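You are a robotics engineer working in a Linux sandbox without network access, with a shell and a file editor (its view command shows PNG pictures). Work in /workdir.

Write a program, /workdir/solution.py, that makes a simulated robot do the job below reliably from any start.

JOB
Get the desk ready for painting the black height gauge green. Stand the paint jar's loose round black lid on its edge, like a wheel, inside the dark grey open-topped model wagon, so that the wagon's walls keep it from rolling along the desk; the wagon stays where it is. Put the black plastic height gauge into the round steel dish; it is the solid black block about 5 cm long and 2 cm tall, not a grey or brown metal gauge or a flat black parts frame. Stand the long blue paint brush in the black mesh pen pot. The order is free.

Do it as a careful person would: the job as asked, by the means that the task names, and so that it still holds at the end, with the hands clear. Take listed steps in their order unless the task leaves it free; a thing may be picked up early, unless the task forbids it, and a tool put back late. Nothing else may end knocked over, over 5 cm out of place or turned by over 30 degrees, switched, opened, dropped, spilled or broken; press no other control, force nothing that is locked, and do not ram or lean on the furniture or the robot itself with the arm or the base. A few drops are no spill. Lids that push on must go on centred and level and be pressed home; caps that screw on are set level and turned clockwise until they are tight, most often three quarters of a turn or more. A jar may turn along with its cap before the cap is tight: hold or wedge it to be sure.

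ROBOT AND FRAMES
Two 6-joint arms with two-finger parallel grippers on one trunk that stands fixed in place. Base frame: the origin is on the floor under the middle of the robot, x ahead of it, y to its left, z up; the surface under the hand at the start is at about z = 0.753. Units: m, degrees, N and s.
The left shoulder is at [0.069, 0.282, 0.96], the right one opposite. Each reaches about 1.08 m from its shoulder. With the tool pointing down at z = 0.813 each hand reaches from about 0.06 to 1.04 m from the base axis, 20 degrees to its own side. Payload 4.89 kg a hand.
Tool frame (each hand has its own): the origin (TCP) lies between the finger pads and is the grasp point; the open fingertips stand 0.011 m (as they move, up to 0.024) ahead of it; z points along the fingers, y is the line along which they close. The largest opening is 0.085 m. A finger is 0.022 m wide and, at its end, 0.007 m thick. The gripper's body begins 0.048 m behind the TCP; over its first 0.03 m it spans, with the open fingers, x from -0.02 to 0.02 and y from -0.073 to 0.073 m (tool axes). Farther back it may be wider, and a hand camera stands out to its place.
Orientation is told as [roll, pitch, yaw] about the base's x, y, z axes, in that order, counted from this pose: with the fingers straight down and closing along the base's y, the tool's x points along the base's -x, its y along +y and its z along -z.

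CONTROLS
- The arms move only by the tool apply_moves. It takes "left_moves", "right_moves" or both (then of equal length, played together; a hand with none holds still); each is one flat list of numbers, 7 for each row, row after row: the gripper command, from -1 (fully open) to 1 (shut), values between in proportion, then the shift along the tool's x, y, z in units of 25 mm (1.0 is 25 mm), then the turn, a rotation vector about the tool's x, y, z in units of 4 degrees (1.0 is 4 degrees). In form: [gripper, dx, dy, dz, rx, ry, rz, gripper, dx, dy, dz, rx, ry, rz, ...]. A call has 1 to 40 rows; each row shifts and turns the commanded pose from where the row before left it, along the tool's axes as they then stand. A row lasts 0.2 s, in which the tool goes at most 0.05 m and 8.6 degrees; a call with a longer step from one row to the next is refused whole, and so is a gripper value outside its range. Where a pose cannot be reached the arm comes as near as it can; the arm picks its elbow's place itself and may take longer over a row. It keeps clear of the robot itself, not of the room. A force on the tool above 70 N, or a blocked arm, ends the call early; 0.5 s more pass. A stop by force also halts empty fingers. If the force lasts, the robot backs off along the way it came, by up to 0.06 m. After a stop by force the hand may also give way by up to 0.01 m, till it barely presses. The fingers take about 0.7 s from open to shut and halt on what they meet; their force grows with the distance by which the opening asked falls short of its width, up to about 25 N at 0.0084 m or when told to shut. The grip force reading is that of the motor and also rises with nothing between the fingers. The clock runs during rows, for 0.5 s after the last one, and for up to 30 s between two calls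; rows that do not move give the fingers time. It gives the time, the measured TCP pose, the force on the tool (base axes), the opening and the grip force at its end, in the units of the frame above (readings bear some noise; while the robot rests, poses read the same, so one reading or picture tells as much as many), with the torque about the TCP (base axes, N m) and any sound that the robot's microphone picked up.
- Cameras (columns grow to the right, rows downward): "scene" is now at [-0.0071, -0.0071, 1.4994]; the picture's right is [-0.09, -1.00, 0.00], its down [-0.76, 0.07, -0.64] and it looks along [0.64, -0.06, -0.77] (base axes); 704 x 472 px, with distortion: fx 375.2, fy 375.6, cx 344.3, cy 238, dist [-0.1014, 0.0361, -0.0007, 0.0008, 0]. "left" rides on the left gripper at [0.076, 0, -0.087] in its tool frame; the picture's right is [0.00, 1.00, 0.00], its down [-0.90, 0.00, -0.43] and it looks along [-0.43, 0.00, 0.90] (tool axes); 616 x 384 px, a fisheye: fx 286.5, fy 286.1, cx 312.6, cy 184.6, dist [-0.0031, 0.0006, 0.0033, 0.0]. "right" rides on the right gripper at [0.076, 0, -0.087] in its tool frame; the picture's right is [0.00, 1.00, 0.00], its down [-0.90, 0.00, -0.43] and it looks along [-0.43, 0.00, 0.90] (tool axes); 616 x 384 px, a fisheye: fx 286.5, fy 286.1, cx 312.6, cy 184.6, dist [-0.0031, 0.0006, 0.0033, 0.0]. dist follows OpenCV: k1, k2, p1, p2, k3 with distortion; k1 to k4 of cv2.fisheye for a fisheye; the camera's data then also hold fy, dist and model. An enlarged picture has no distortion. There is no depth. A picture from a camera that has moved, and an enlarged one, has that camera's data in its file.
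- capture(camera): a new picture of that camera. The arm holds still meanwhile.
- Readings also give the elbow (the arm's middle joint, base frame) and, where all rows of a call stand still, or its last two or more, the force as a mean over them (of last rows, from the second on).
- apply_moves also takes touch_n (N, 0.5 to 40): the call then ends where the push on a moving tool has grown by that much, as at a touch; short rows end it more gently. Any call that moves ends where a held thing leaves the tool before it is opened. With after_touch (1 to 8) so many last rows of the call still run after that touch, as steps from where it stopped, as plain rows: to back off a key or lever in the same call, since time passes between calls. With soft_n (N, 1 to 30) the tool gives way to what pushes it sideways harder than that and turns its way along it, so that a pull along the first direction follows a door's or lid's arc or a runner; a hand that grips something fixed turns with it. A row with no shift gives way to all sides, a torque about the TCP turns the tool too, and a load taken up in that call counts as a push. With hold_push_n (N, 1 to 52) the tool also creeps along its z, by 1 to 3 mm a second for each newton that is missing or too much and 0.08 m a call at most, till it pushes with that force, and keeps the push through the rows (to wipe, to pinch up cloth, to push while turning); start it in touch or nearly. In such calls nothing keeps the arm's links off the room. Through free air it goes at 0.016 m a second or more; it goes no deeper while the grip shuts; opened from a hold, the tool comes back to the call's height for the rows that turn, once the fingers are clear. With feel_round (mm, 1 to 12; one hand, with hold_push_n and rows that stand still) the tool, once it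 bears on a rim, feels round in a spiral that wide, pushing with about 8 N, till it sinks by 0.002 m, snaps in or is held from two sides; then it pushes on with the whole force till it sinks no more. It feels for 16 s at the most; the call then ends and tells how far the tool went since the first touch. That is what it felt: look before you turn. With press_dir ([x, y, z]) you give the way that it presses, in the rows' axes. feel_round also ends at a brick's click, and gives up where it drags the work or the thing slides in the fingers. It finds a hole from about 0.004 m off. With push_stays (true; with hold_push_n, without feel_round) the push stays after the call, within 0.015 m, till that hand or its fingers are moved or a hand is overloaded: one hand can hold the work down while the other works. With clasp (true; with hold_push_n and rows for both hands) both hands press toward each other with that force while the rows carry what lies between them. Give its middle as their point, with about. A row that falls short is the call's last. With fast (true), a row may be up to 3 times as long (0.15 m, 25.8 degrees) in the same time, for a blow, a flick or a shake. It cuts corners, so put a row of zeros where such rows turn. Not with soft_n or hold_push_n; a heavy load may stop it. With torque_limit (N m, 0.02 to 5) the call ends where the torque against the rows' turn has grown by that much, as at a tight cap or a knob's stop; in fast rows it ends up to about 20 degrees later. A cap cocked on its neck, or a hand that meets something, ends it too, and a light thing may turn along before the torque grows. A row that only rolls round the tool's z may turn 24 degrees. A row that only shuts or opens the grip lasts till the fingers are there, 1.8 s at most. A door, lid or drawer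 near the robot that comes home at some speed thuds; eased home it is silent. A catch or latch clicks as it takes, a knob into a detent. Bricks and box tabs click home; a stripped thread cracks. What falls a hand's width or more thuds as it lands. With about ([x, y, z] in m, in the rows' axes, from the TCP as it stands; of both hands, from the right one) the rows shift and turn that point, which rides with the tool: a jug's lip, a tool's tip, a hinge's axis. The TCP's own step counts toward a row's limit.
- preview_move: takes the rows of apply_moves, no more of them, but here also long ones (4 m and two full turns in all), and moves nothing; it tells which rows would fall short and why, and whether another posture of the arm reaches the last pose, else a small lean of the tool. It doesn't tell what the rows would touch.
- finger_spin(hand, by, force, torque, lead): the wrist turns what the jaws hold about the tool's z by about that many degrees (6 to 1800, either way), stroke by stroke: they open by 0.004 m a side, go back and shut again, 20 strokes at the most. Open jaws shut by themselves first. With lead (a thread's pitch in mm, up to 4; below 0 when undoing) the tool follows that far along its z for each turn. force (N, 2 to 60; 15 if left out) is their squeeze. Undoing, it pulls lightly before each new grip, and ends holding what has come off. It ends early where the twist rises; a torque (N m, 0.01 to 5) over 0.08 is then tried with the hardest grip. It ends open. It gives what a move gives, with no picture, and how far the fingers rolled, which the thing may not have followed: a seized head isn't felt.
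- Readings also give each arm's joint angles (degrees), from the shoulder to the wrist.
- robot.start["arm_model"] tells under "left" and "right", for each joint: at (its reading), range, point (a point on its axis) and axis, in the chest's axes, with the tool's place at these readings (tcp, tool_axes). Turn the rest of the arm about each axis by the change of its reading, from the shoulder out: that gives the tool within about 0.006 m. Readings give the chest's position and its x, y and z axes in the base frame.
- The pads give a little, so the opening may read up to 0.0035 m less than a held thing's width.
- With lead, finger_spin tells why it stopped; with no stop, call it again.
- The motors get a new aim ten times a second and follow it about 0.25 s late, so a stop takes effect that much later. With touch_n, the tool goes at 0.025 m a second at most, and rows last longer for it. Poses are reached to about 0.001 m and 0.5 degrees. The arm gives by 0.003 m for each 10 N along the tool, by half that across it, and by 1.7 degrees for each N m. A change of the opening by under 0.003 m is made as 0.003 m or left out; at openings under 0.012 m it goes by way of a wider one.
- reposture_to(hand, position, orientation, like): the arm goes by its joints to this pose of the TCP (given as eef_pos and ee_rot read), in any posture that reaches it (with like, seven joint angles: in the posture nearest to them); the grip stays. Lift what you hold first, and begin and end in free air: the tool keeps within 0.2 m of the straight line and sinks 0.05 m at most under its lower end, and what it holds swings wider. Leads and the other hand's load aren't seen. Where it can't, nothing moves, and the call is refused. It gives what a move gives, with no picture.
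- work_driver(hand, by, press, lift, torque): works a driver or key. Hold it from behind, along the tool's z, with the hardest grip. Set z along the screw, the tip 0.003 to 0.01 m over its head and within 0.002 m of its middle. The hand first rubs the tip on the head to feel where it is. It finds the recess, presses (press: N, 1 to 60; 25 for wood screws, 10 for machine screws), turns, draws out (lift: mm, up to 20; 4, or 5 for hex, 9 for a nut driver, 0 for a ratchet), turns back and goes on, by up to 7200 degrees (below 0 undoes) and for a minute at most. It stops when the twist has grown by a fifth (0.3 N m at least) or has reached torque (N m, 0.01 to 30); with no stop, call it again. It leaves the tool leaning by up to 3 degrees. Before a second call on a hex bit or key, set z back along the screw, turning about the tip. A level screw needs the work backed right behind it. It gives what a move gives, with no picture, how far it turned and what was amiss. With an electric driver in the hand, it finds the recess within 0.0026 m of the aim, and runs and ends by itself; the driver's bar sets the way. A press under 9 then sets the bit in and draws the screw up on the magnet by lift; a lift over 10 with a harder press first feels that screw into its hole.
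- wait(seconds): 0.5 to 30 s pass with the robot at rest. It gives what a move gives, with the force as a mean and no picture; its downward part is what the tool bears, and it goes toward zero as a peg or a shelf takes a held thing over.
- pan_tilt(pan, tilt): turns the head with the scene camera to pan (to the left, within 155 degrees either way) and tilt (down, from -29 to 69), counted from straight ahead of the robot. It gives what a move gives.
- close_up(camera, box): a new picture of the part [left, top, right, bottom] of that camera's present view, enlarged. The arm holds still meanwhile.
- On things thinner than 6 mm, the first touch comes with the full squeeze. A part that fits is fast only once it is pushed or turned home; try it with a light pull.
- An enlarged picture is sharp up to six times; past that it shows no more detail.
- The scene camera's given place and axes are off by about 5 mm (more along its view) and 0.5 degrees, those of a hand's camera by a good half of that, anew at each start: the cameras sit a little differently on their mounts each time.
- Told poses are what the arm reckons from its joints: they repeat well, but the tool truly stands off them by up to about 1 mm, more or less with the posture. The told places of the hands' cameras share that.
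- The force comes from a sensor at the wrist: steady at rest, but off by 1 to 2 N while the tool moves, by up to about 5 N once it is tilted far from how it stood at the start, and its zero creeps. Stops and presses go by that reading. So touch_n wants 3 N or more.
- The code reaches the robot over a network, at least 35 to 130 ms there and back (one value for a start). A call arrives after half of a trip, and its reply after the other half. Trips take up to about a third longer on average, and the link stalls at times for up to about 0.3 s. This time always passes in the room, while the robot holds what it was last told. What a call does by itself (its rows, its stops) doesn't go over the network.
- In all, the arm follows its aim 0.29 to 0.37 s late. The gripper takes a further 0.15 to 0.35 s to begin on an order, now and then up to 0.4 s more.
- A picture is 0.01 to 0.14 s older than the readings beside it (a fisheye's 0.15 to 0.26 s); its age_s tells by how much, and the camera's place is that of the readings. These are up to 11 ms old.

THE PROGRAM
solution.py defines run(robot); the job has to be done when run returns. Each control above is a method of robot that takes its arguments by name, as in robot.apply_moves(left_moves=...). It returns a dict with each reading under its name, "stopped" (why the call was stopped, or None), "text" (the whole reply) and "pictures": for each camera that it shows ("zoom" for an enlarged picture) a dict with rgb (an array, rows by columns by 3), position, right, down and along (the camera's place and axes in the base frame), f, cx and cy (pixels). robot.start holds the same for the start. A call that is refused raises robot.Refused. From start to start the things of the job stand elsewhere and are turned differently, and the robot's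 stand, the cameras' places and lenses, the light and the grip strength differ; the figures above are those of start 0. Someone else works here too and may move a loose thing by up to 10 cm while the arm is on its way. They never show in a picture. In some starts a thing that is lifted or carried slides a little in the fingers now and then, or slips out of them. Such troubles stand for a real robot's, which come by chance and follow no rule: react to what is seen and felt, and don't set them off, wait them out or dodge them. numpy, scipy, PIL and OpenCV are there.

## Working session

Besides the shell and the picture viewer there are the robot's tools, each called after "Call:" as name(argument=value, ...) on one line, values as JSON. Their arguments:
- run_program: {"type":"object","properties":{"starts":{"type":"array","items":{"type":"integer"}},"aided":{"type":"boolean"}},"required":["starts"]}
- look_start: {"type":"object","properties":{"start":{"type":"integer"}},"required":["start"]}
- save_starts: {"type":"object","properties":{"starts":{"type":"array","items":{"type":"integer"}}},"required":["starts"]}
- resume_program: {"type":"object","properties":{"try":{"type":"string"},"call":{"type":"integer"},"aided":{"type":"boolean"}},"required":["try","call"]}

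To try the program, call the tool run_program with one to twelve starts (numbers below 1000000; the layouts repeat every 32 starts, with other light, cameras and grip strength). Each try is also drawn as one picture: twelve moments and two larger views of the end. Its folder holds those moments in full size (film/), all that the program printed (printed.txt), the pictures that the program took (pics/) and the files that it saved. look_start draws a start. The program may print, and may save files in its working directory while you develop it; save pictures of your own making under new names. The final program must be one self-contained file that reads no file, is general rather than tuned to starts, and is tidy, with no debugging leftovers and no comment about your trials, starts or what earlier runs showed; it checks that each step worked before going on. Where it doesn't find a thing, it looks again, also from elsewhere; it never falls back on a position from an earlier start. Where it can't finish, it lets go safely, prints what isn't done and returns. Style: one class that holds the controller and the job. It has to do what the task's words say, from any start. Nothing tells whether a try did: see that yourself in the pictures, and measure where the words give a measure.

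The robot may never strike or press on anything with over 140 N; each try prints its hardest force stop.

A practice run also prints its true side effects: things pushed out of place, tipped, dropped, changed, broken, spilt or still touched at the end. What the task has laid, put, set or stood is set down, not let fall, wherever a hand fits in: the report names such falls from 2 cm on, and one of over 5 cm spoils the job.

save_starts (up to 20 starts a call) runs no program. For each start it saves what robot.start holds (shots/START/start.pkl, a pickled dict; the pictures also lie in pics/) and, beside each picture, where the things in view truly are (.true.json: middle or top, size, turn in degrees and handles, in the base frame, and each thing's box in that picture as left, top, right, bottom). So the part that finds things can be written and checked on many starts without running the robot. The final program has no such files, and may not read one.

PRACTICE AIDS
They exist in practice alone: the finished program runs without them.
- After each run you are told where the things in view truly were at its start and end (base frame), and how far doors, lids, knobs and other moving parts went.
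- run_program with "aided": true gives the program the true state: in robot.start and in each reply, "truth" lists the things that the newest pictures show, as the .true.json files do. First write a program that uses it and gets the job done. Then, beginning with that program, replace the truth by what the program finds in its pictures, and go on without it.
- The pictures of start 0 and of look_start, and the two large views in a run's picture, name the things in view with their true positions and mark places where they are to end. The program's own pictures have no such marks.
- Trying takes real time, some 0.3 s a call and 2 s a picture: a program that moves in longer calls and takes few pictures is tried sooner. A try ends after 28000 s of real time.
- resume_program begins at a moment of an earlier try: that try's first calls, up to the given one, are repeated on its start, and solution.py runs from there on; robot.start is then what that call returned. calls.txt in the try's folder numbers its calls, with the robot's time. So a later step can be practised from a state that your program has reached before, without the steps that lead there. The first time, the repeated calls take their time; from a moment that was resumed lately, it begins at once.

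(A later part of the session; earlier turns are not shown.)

View /workdir/view/sc0.png

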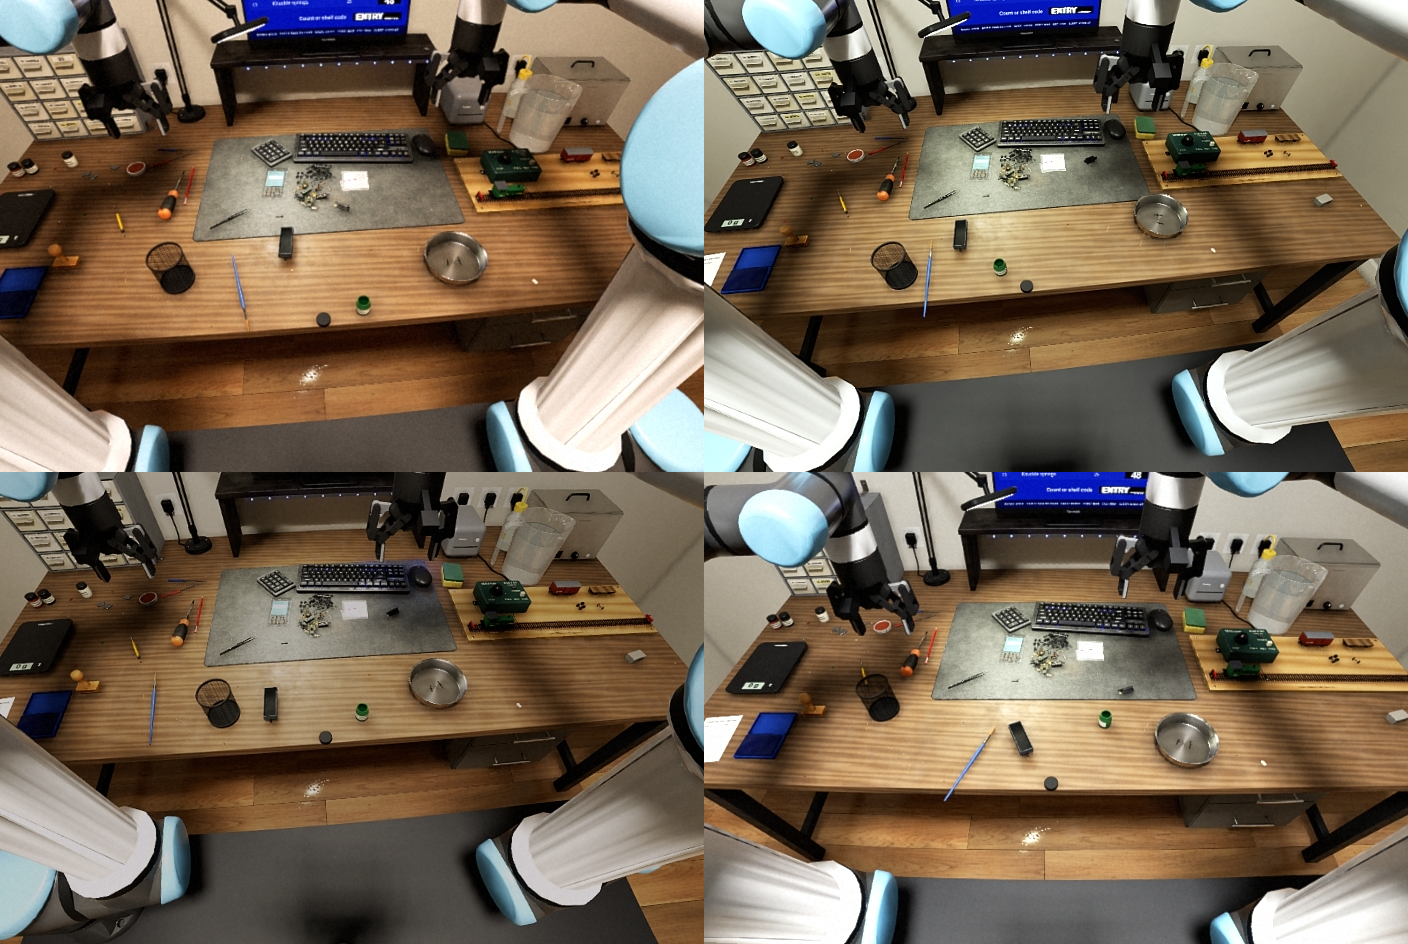

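View /workdir/view/sc1.png

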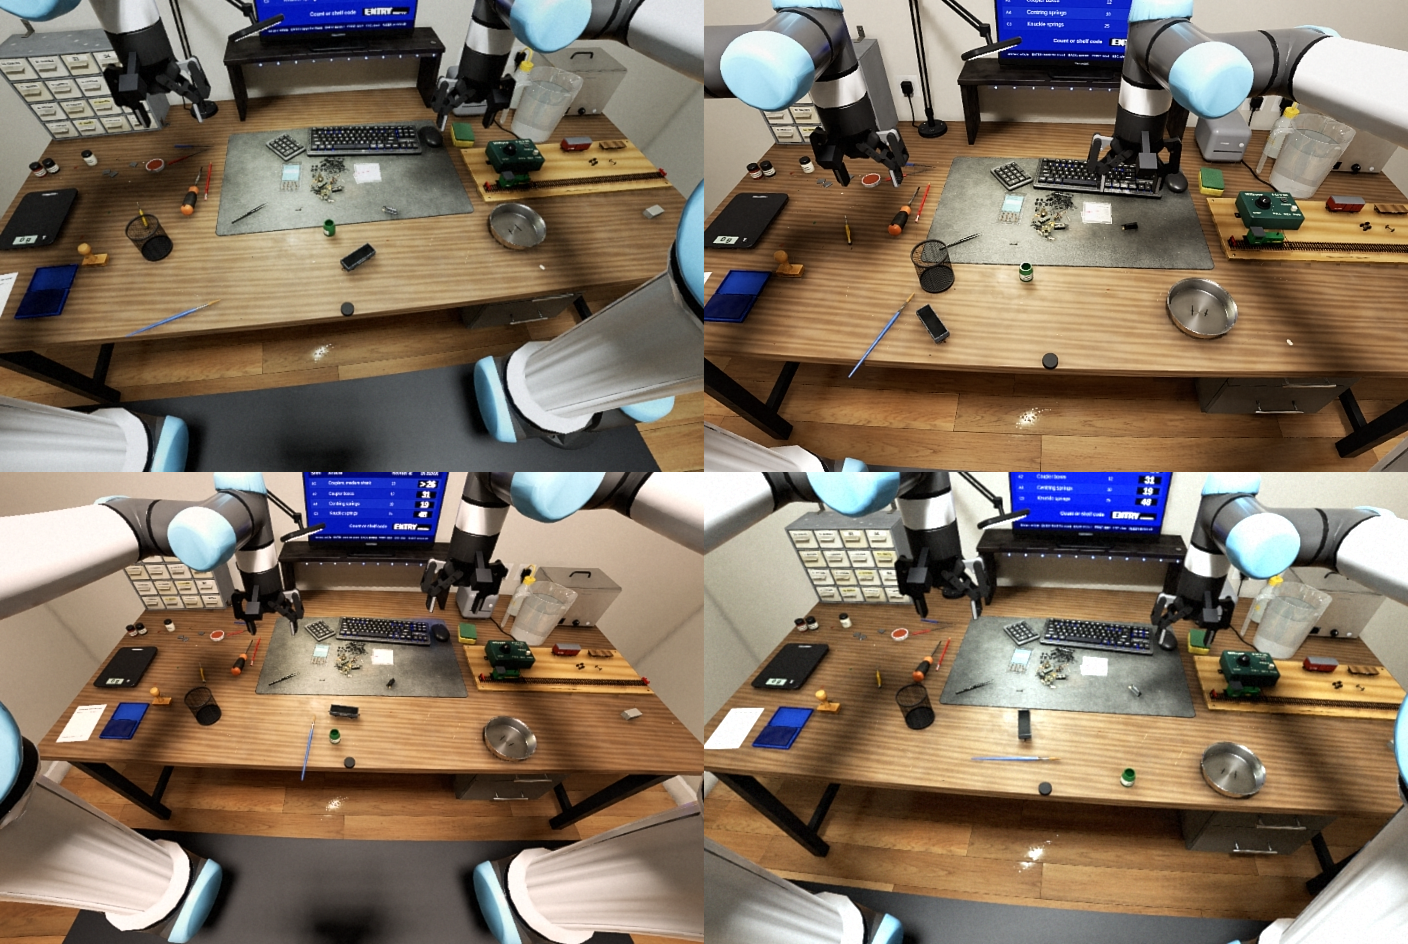

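View /workdir/view/sc2.png

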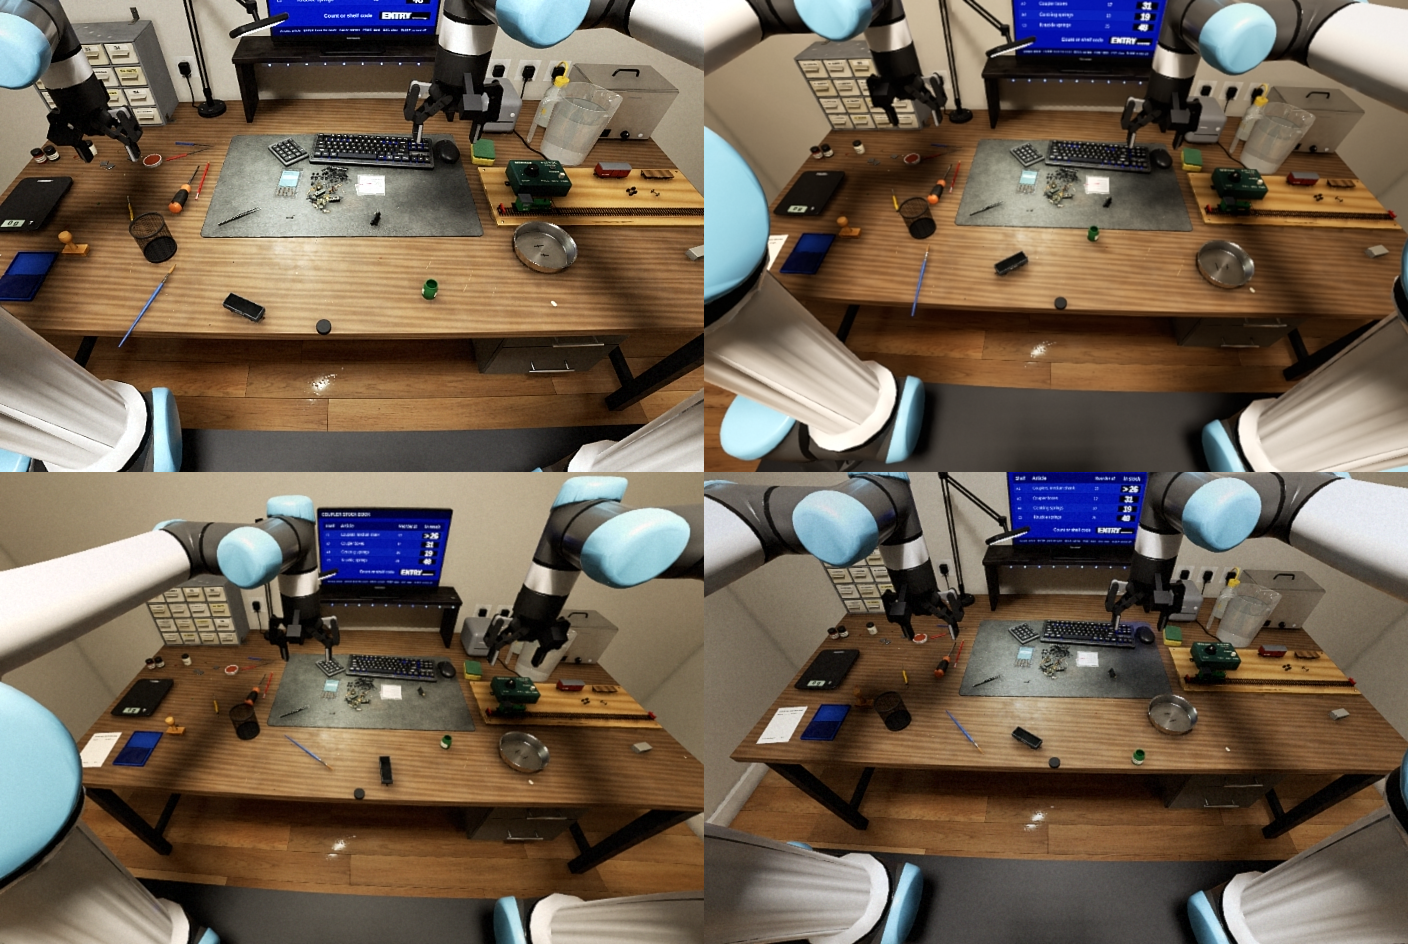

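View /workdir/view/sc3.png

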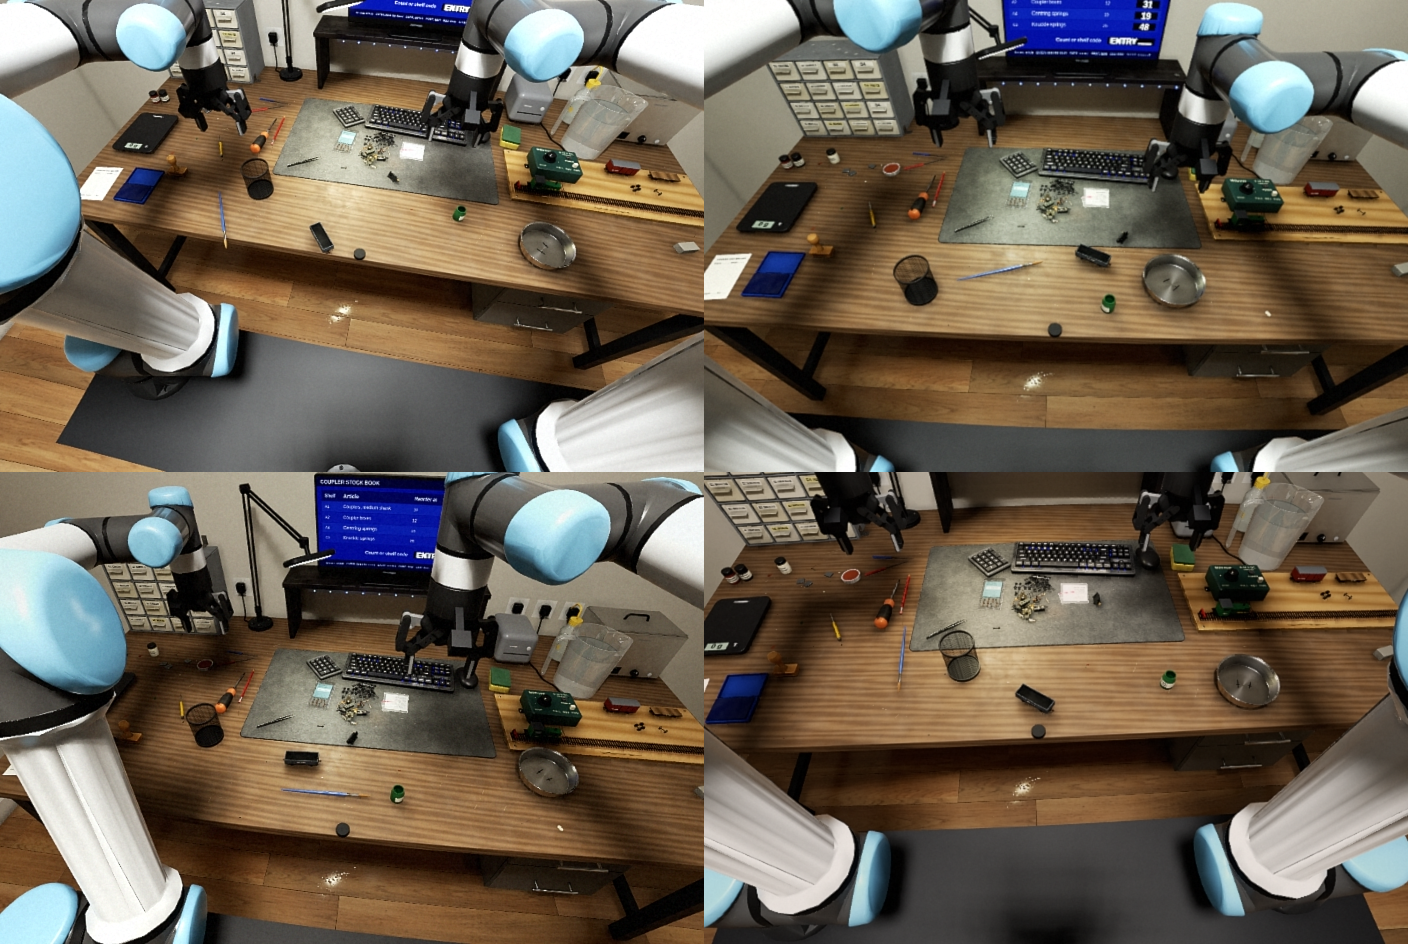

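View /workdir/view/sc4.png

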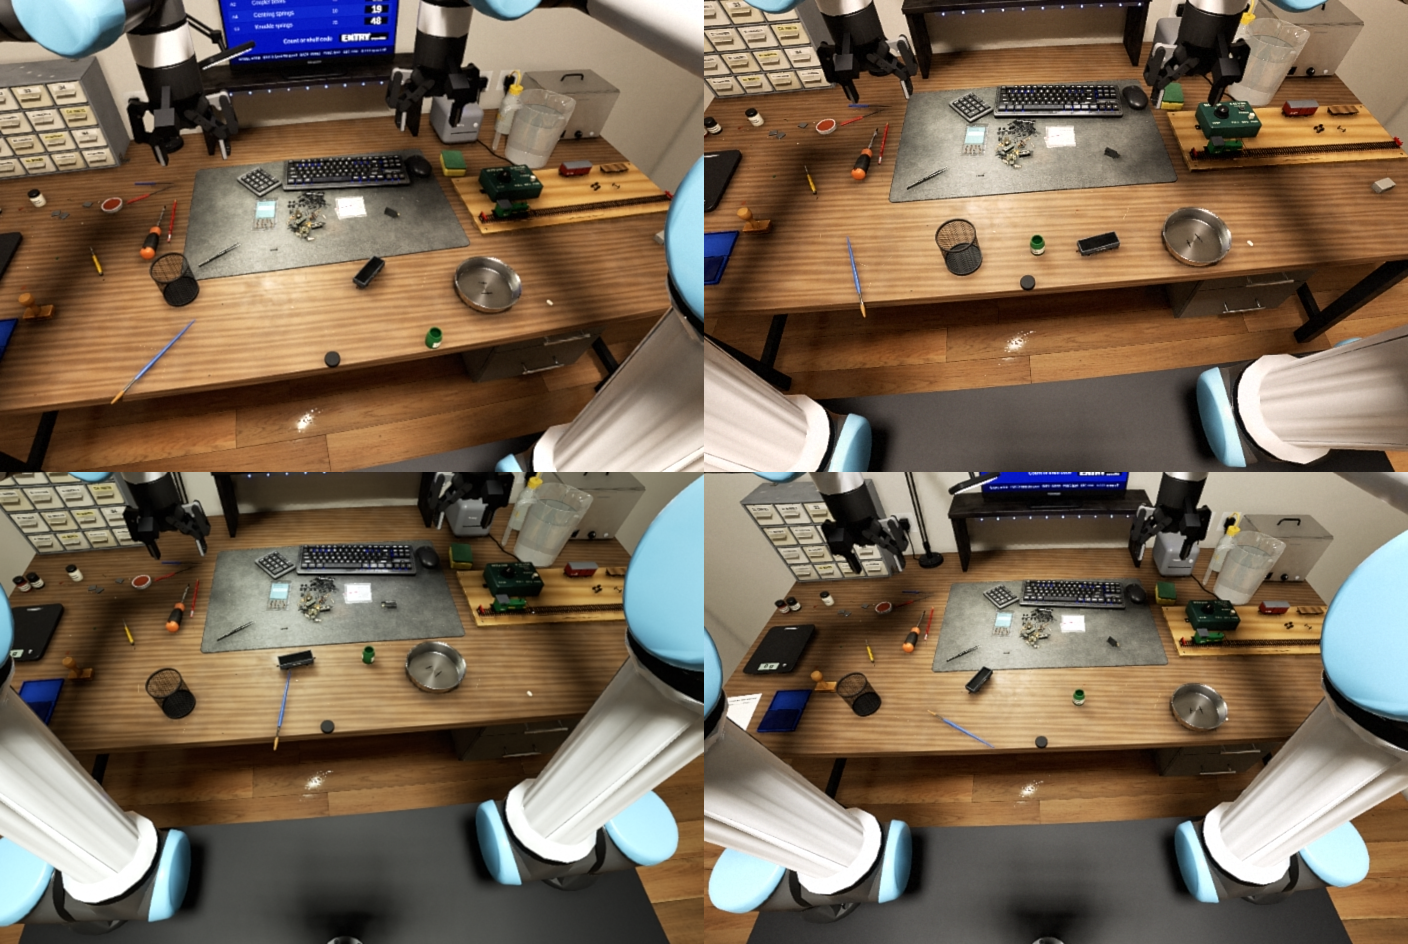

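```bash
cd /workdir; cat > solution.py <<'E'
import numpy as np, time, pickle
from scipy.spatial.transform import Rotation as Rot
R0=np.diag([-1.,1,-1])
def ori(r,p,y): return Rot.from_euler('xyz',[r,p,y],degrees=True).as_matrix()@R0
class J:
    def __init__(s,robot):
        s.r=robot; s.st=robot.start; s.g={'left':-1,'right':-1}
        s.T={t['name']:t for t in robot.start['truth']} if isinstance(robot.start['truth'],list) else robot.start['truth']
    def pose(s,h): return np.array(s.st[h+'_eef_pos']),ori(*s.st[h+'_ee_rot'])
    def rows(s,h,p,R,step=0.04,ang=8):
        p0,Ra=s.pose(h); rv=Rot.from_matrix(Ra.T@R).as_rotvec()
        n=int(max(1,np.ceil(np.linalg.norm(p-p0)/step),np.ceil(np.degrees(np.linalg.norm(rv))/ang)))
        out=[]
        for i in range(n):
            Ri=Ra@Rot.from_rotvec(rv*i/n).as_matrix()
            out+=[s.g[h],*(Ri.T@(p-p0)/n/0.025),*(np.degrees(rv)/n/4)]
        return [float(v) for v in out]
    def go(s,h,p,R,**k):
        t=time.time()
        s.st=s.r.apply_moves(**{h+'_moves':s.rows(h,np.array(p),R)},**k)
        print('go',h,np.round(p,4),'->',s.st[h+'_eef_pos'],s.st[h+'_ee_rot'],s.st[h+'_joint angles'],s.st['stopped'],list(s.st['pictures']),round(time.time()-t,2))
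def run(robot):
    print(robot.start['truth'])
    j=J(robot); T=j.T
    j.go('left',[0.45,0.55,1.1],ori(0,0,0)); print(j.st['text'])
    j.go('right',[0.45,-0.55,1.1],ori(0,0,0))
    t=time.time(); r=robot.pan_tilt(pan=0,tilt=55); print(r['text'],list(r['pictures']),time.time()-t)
    t=time.time(); r=robot.capture(camera='scene'); print(r['text'],time.time()-t)
    t=time.time(); r=robot.close_up(camera='scene',box=[230,130,470,330]); print(r['text'],time.time()-t,{k:(v if k!='rgb' else v.shape) for k,v in r['pictures']['zoom'].items()})
    r=robot.close_up(camera='scene',box=[280,140,400,220]);print({k:(v if k!='rgb' else v.shape) for k,v in r['pictures']['zoom'].items()})
    r=robot.close_up(camera='scene',box=[100,130,350,330])
    for h,n in [('right','black height gauge'),('right','green paint lid'),('right','open wagon')]:
        c=np.array(T[n]['centre'])
        j.go(h,[c[0]+0.01,c[1],0.86],ori(0,0,0))
        r=robot.capture(camera=h)
        t=time.time();r=robot.close_up(camera=h,box=[210,110,410,250]);print(time.time()-t,{k:(v if k!='rgb' else v.shape) for k,v in r['pictures']['zoom'].items()})
    j.go('right',[0.45,-0.3,0.95],ori(0,0,0))
    r=robot.capture(camera='right')
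    r=robot.close_up(camera='right',box=[110,30,510,330])
    j.go('left',[0.5,0.25,0.95],ori(0,0,0))
    r=robot.capture(camera='left')
    r=robot.close_up(camera='left',box=[110,30,510,330])
    print(robot.preview_move(left_moves=j.rows('left',np.array([0.38,0,0.77]),ori(0,-70,0),step=.2,ang=30)))
E
```

```text
(no output)
```

Call:
run_program(starts=[0], aided=true)

```text
start 0: the program ran to its end; ended at 22 s after 23 calls; force stops 0; side effects: none; picture: runs/002_start0/film.png
truly, at the start (base frame, m): green paint lid middle [0.382, 0.0, 0.755], turned -90.0 degrees; open wagon floor top [0.597, 0.081, 0.765], turned -3.0 degrees; black height gauge middle [0.72, -0.07, 0.763], turned 57.0 degrees; dish top [0.504, -0.324, 0.764], turned -31.0 degrees; art brush middle [0.475, 0.19, 0.755], turned -165.0 degrees; pen pot middle [0.517, 0.343, 0.799], turned -153.0 degrees; tweezers middle [0.703, 0.234, 0.757], turned -58.0 degrees; tweezers leg middle [0.705, 0.239, 0.757], turned to -0.0 degrees (shut 0.0, open 5.0); sprue offcut middle [0.502, -0.309, 0.765], turned -11.0 degrees; desk lamp head middle [0.966, 0.179, 1.17], turned to -0.0 degrees (shut -25.0, open 50.0); sprue offcut middle [0.505, -0.339, 0.765], turned 4.0 degrees; steel parts dish middle [0.504, -0.324, 0.771], turned -31.0 degrees; cross screwdriver middle [0.82, 0.41, 0.765], turned -4.0 degrees; open wagon middle [0.597, 0.081, 0.767], turned -3.0 degrees; model shunter middle [0.71, -0.535, 0.794], turned -90.0 degrees; small screwdriver middle [0.74, 0.555, 0.754], turned 28.0 degrees
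truly, at the end (base frame, m): green paint lid middle [0.382, 0.0, 0.755], turned -90.0 degrees; open wagon floor top [0.597, 0.081, 0.765], turned -3.0 degrees; black height gauge middle [0.72, -0.07, 0.763], turned 57.0 degrees; dish top [0.504, -0.324, 0.764], turned -31.0 degrees; art brush middle [0.475, 0.19, 0.755], turned -165.0 degrees; pen pot middle [0.517, 0.343, 0.799], turned -153.0 degrees; sprue offcut middle [0.502, -0.309, 0.765], turned -11.0 degrees; steel parts dish middle [0.504, -0.324, 0.771], turned -31.0 degrees; sprue offcut middle [0.505, -0.339, 0.765], turned 4.0 degrees; open wagon middle [0.597, 0.081, 0.767], turned -3.0 degrees; tweezers middle [0.703, 0.234, 0.757], turned -58.0 degrees; tweezers leg middle [0.705, 0.239, 0.757], turned to -0.0 degrees (shut 0.0, open 5.0); green paint jar middle [0.402, -0.089, 0.77], turned -147.0 degrees; trip pin coupler middle [0.702, 0.099, 0.756], turned -90.0 degrees; model shunter middle [0.71, -0.535, 0.794], turned -90.0 degrees; spring capsule middle [0.721, 0.003, 0.758], turned 172.0 degrees
truly, parts that move: tweezers leg turns from 0 (shut) to 5 (open) degrees: -0 at the start, -0 to -0 on the way, -0 at the end; desk lamp head turns from -25 (shut) to 50 (open) degrees: -0 at the start, -0 to -0 on the way, -0 at the end; ink pad lid turns from 0 (shut) to 178 (open) degrees: 178 at the start, 178 to 178 on the way, 178 at the end
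nd would fall short': "row 3 (row 3: the arm would meet the robot's body; short by 0.06 m and 13.0 degrees; no clear posture reaches the last pose from here; it does with the tool turned by [0.0, 30.0, 0.0] degrees about the base axes)", 'truth': [{'name': 'green paint lid', 'centre': [0.382, 0.0, 0.755], 'size': [0.032, 0.032, 0.011], 'yaw': -90.0, 'tilt': 0, 'foot_top_z': [0.75, 0.761]}, {'name': 'open wagon floor', 'top': [0.597, 0.081, 0.765], 'size': [0.082, 0.028], 'yaw': -3.0}, {'name': 'black height gauge', 'centre': [0.72, -0.07, 0.763], 'size': [0.044, 0.02, 0.02], 'yaw': 57.0, 'tilt': 0, 'foot_top_z': [0.753, 0.773]}, {'name': 'dish', 'top': [0.504, -0.324, 0.764], 'size': [0.094, 0.094], 'yaw': -31.0}, {'name': 'art brush', 'centre': [0.475, 0.19, 0.755], 'size': [0.225, 0.009, 0.01], 'yaw': -165.0, 'tilt': 0, 'foot_top_z': [0.75, 0.76]}, {'name': 'pen pot', 'centre': [0.517, 0.343, 0.799], 'size': [0.08, 0.08, 0.098], 'yaw': -153.0, 'tilt': 0, 'foot_top_z': [0.75, 0.848]}, {'name': 'sprue offcut', 'centre': [0.502, -0.309, 0.765], 'size': [0.018, 0.007, 0.002], 'yaw': -11.0, 'tilt': 0, 'foot_top_z': [0.764, 0.766]}, {'name': 'steel parts dish', 'centre': [0.504, -0.324, 0.771], 'size': [0.15, 0.146, 0.042], 'yaw': -31.0, 'tilt': 0, 'foot_top_z': [0.75, 0.792]}, {'name': 'sprue offcut', 'centre': [0.505, -0.339, 0.765], 'size': [0.024, 0.007, 0.002], 'yaw': 4.0, 'tilt': 0, 'foot_top_z': [0.764, 0.766]}, {'name': 'open wagon', 'centre': [0.597, 0.081, 0.767], 'size': [0.101, 0.032, 0.025], 'yaw': -3.0, 'tilt': 0, 'foot_top_z': [0.754, 0.779]}, {'name': 'tweezers', 'centre': [0.703, 0.234, 0.757], 'size': [0.12, 0.006, 0.009], 'yaw': -58.0, 'tilt': 0, 'foot_top_z': [0.753, 0.762]}, {'name': 'tweezers leg', 'centre': [0.705, 0.239, 0.757], 'moves': 'turns', 'axis':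 [0.0, 0.0, -1.0], 'pivot': [0.681, 0.274, 0.757], 'now': -0.0, 'shut_open': [0.0, 5.0]}, {'name': 'green paint jar', 'centre': [0.402, -0.089, 0.77], 'size': [0.033, 0.033, 0.04], 'yaw': -147.0, 'tilt': 0, 'foot_top_z': [0.75, 0.79]}, {'name': 'trip pin coupler', 'centre': [0.702, 0.099, 0.756], 'size': [0.023, 0.009, 0.006], 'yaw': -90.0, 'tilt': 2, 'foot_top_z': [0.753, 0.759]}, {'name': 'model shunter', 'centre': [0.71, -0.535, 0.794], 'size': [0.113, 0.033, 0.043], 'yaw': -90.0, 'tilt': 0, 'foot_top_z': [0.773, 0.816]}, {'name': 'spring capsule', 'centre': [0.721, 0.003, 0.758], 'size': [0.009, 0.009, 0.018], 'yaw': 172.0, 'tilt': 88, 'foot_top_z': [0.751, 0.764]}], 'pictures': {}}
```

```bash
cd /workdir; ls runs/002_start0 runs/002_start0/pics; cut -c1-600 runs/002_start0/printed.txt; cat runs/002_start0/calls.txt | cut -c1-150
```

```text
runs/002_start0:
calls.txt
film
film.png
pics
printed.txt
solution.py

runs/002_start0/pics:
000_left.json
000_left.png
000_right.json
000_right.png
000_scene.json
000_scene.png
005_scene.json
005_scene.png
006_zoom.json
006_zoom.png
007_zoom.json
007_zoom.png
008_zoom.json
008_zoom.png
010_right.json
010_right.png
012_zoom.json
012_zoom.png
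014_right.json
014_right.png
015_zoom.json
015_zoom.png
018_right.json
018_right.png
019_zoom.json
019_zoom.png
021_right.json
021_right.png
022_zoom.json
022_zoom.png
025_left.json
025_left.png
026_zoom.json
026_zoom.png
[{'name': 'green paint lid', 'centre': [0.382, 0.0, 0.755], 'size': [0.032, 0.032, 0.011], 'yaw': -90.0, 'tilt': 0, 'foot_top_z': [0.75, 0.761]}, {'name': 'open wagon floor', 'top': [0.597, 0.081, 0.765], 'size': [0.082, 0.028], 'yaw': -3.0}, {'name': 'black height gauge', 'centre': [0.72, -0.07, 0.763], 'size': [0.044, 0.02, 0.02], 'yaw': 57.0, 'tilt': 0, 'foot_top_z': [0.753, 0.773]}, {'name': 'dish', 'top': [0.504, -0.324, 0.764], 'size': [0.094, 0.094], 'yaw': -31.0}, {'name': 'art brush', 'centre': [0.475, 0.19, 0.755], 'size': [0.225, 0.009, 0.01], 'yaw': -165.0, 'tilt': 0, 'foot_top_z':
go left [0.45 0.55 1.1 ] -> [0.4499, 0.5503, 1.1] [-0.1, -0.2, 0.0] [-37.6, -14.0, 0.0, 108.5, 94.5, 89.8, -37.7] None [] 2.59
time_s: 2.3
left_eef_pos: [0.4499, 0.5503, 1.1]
left_ee_rot: [-0.1, -0.2, 0.0]
left_force: [0.3, -0.6, 0.3]
left_moment: [0.08, 0.06, -0.01]
left_opening: 0.0852
left_grasp_force: 0.2
left_joint angles: [-37.6, -14.0, 0.0, 108.5, 94.5, 89.8, -37.7]
left_elbow: [-0.0169, 0.352, 1.3719]
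right_eef_pos: [0.6265, -0.2886, 1.126]
right_ee_rot: [0.1, -0.1, 0.0]
right_force: [-0.1, 0.3, 0.2]
right_moment: [-0.03, -0.04, 0.01]
right_opening: 0.0852
right_grasp_force: 0.1
right_joint angles: [-0.3, 10.0, 0.0, 81.5, 91.6, 89.9, -0.3]
right_elbow: [0.1339, -0.413, 1.3789]
left joints allow a turn about the tool's z of: [130.0, -210.0]
chest position: [-0.0001, 0.0, 0.96]
chest axes: [[1.0, 0.0001, 0.0], [-0.0001, 1.0, 0.0], [0.0, 0.0, 1.0]]
head pan, tilt: [-5.1, 50.0]
go right [ 0.45 -0.55  1.1 ] -> [0.4498, -0.5499, 1.1003] [0.2, -0.2, 0.0] [-37.6, -14.0, 0.0, 108.4, 94.4, 89.7, -37.6] None [] 2.2
time_s: 5.7
left_eef_pos: [0.4502, 0.5501, 1.0999]
left_ee_rot: [0.0, 0.0, 0.0]
left_force: [0.2, -0.3, 0.1]
left_moment: [0.04, 0.03, -0.01]
left_opening: 0.0852
left_grasp_force: 0.1
left_joint angles: [-37.5, -13.9, 0.0, 108.4, 94.5, 90.0, -37.5]
left_elbow: [-0.0171, 0.3521, 1.3729]
right_eef_pos: [0.45, -0.5498, 1.1004]
right_ee_rot: [0.0, -0.1, 0.0]
right_force: [0.0, 0.5, -0.7]
right_moment: [-0.07, -0.01, 0.0]
right_opening: 0.0852
right_grasp_force: 0.1
right_joint angles: [-37.5, -14.0, 0.0, 108.3, 94.4, 89.9, -37.4]
right_elbow: [-0.0171, -0.3519, 1.3719]
chest position: [-0.0001, 0.0, 0.96]
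chest axes: [[1.0, 0.0, 0.0], [0.0, 1.0, 0.0], [0.0, 0.0, 1.0]]
head pan, tilt: [-0.1, 55.1] [] 1.0487439632415771
taken 1.9191009998321533
2.33 times; it has an f, cx and cy of its own 1.143078327178955 {'position': array([-1.2000e-02, -1.0000e-04,  1.4926e+00]), 'right': array([-0.001, -1.   ,  0.   ]), 'down': array([-0.8199,  0.0009, -0.5725]), 'along': array([ 5.725e-01, -6.000e-04, -8.199e-01]), 'f': 874.0, 'cx': 338.4, 'cy': 255.7, 'age_s': 0.138, 'rgb': (474, 704, 3)}
{'position': array([-1.2000e-02, -1.0000e-04,  1.4926e+00]), 'right': array([-0.001, -1.   ,  0.   ]), 'down': array([-0.8199,  0.0009, -0.5725]), 'along': array([ 5.725e-01, -6.000e-04, -8.199e-01]), 'f': 2181.4, 'cx': 377.7, 'cy': 576.1, 'age_s': 0.122, 'rgb': (474, 704, 3)}
go right [ 0.73 -0.07  0.86] -> [0.7296, -0.0719, 0.8572] [-0.3, 0.3, -0.1] [17.3, 43.2, 0.0, 72.5, 115.3, 90.2, 17.4] None [] 4.5
1.6704566478729248 {'position': array([ 0.6544, -0.071 ,  0.9449]), 'right': array([ 0.0017,  1.    , -0.0048]), 'down': array([9.051e-01, 5.000e-04, 4.252e-01]), 'along': array([ 0.4252, -0.0051, -0.9051]), 'f': 825.2, 'cx': 316.6, 'cy': 322.6, 'age_s': 0.181, 'rgb': (616, 616, 3)}
go right [0.392 0.    0.86 ] -> [0.3927, 0.0005, 0.8601] [-0.2, 0.0, -0.1] [37.2, 17.7, 0.0, 114.4, 131.9, 90.2, 37.3] None [] 3.83
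1.231236219406128 {'position': array([0.3169, 0.0013, 0.9472]), 'right': array([ 0.0013,  1.    , -0.0044]), 'down': array([9.030e-01, 7.000e-04, 4.295e-01]), 'along': array([ 0.4295, -0.0046, -0.903 ]), 'f': 825.2, 'cx': 316.6, 'cy': 322.6, 'age_s': 0.198, 'rgb': (616, 616, 3)}
go right [0.607 0.081 0.86 ] -> [0.6069, 0.0818, 0.8599] [0.2, 0.2, 0.0] [32.0, 41.3, 0.0, 75.6, 116.9, 89.7, 32.1] None [] 2.02
1.069457769393921 {'position': array([0.531 , 0.0821, 0.9469]), 'right': array([7.0e-04, 1.0e+00, 3.3e-03]), 'down': array([ 0.9039, -0.0021,  0.4279]), 'along': array([ 0.4279,  0.0027, -0.9039]), 'f': 825.2, 'cx': 316.6, 'cy': 322.6, 'age_s': 0.174, 'rgb': (616, 616, 3)}
go right [ 0.45 -0.3   0.95] -> [0.4495, -0.3009, 0.9491] [0.5, -0.5, 0.0] [-2.5, -8.2, 0.0, 127.3, 119.6, 89.5, -2.5] None [] 2.89
go left [0.5  0.25 0.95] -> [0.4997, 0.2502, 0.9494] [0.2, 0.1, 0.0] [4.7, 1.5, 0.0, 118.0, 119.5, 90.2, 4.7] None [] 2.5
{'stopped': None, 'text': "left hand would fall short: row 3 (row 3: the arm would meet the robot's body; short by 0.06 m and 13.0 degrees; no clear posture reaches the last pose from here; it does with the tool turned by [0.0, 30.0, 0.0] degrees about the base axes)", 'left hand would fall short': "row 3 (row 3: the arm would meet the robot's body; short by 0.06 m and 13.0 degrees; no clear posture reaches the last pose from here; it does with the tool turned by [0.0, 30.0, 0.0] degrees about the base axes)", 'truth': [{'name': 'green paint lid', 'centre': [0.382, 0.0, 0.755], 'size': [0.032,
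1 2.3 s apply_moves
2 4.6 s apply_moves
3 5.7 s pan_tilt
4 5.8 s capture
5 5.8 s close_up
6 5.9 s close_up
7 5.9 s close_up
8 10.7 s apply_moves
9 10.8 s capture
10 10.8 s close_up
11 14.2 s apply_moves
12 14.3 s capture
13 14.3 s close_up
14 16.2 s apply_moves
15 16.3 s capture
16 16.3 s close_up
17 19.2 s apply_moves
18 19.3 s capture
19 19.3 s close_up
20 21.8 s apply_moves
21 21.9 s capture
22 21.9 s close_up
23 22.0 s preview_move
```

```bash
cd /workdir; cat > dev/mont.py <<'E'
import sys,cv2,numpy as np
out=sys.argv[1]; cols=int(sys.argv[2]); h=int(sys.argv[3]); fs=sys.argv[4:]
ims=[cv2.imread(f) for f in fs]
ims=[cv2.resize(i,(int(i.shape[1]*h/i.shape[0]),h),interpolation=cv2.INTER_AREA) for i in ims]
w=max(i.shape[1] for i in ims)
ims=[np.pad(i,((0,0),(0,w-i.shape[1]),(0,0))) for i in ims]
for i,f in zip(ims,fs): cv2.putText(i,f.replace('runs/','').replace('pics/','').replace('.png','')[-28:],(3,12),0,0.4,(0,255,255),1)
while len(ims)%cols: ims.append(np.zeros_like(ims[0]))
cv2.imwrite(out,np.vstack([np.hstack(ims[k:k+cols]) for k in range(0,len(ims),cols)]))
E
P=runs/002_start0/pics; python3 dev/mont.py view/a.png 2 474 $P/005_scene.png $P/006_zoom.png $P/007_zoom.png $P/008_zoom.png;  python3 dev/mont.py view/b.png 3 500 $P/012_zoom.png $P/015_zoom.png $P/019_zoom.png $P/022_zoom.png $P/026_zoom.png; python3 dev/mont.py view/c.png 2 384 $P/010_right.png $P/014_right.png $P/021_right.png $P/025_left.png; cat $P/022_zoom.json $P/021_right.json
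```

```text
{"position": [0.3729, -0.3009, 1.0357], "right": [-0.0002, 1.0, 0.0066], "down": [0.8994, -0.0027, 0.4372], "along": [0.4372, 0.0061, -0.8994], "f": 319.8, "cx": 313.8, "cy": 316.8, "age_s": 0.178}{"position": [0.3728, -0.301, 1.0357], "right": [-0.0002, 1.0, 0.0072], "down": [0.8992, -0.003, 0.4376], "along": [0.4377, 0.0066, -0.8992], "f": 286.5, "cx": 312.6, "cy": 184.6, "fy": 286.1, "dist": [-0.0031, 0.0006, 0.0033, 0.0], "model": "fisheye", "age_s": 0.171}
```

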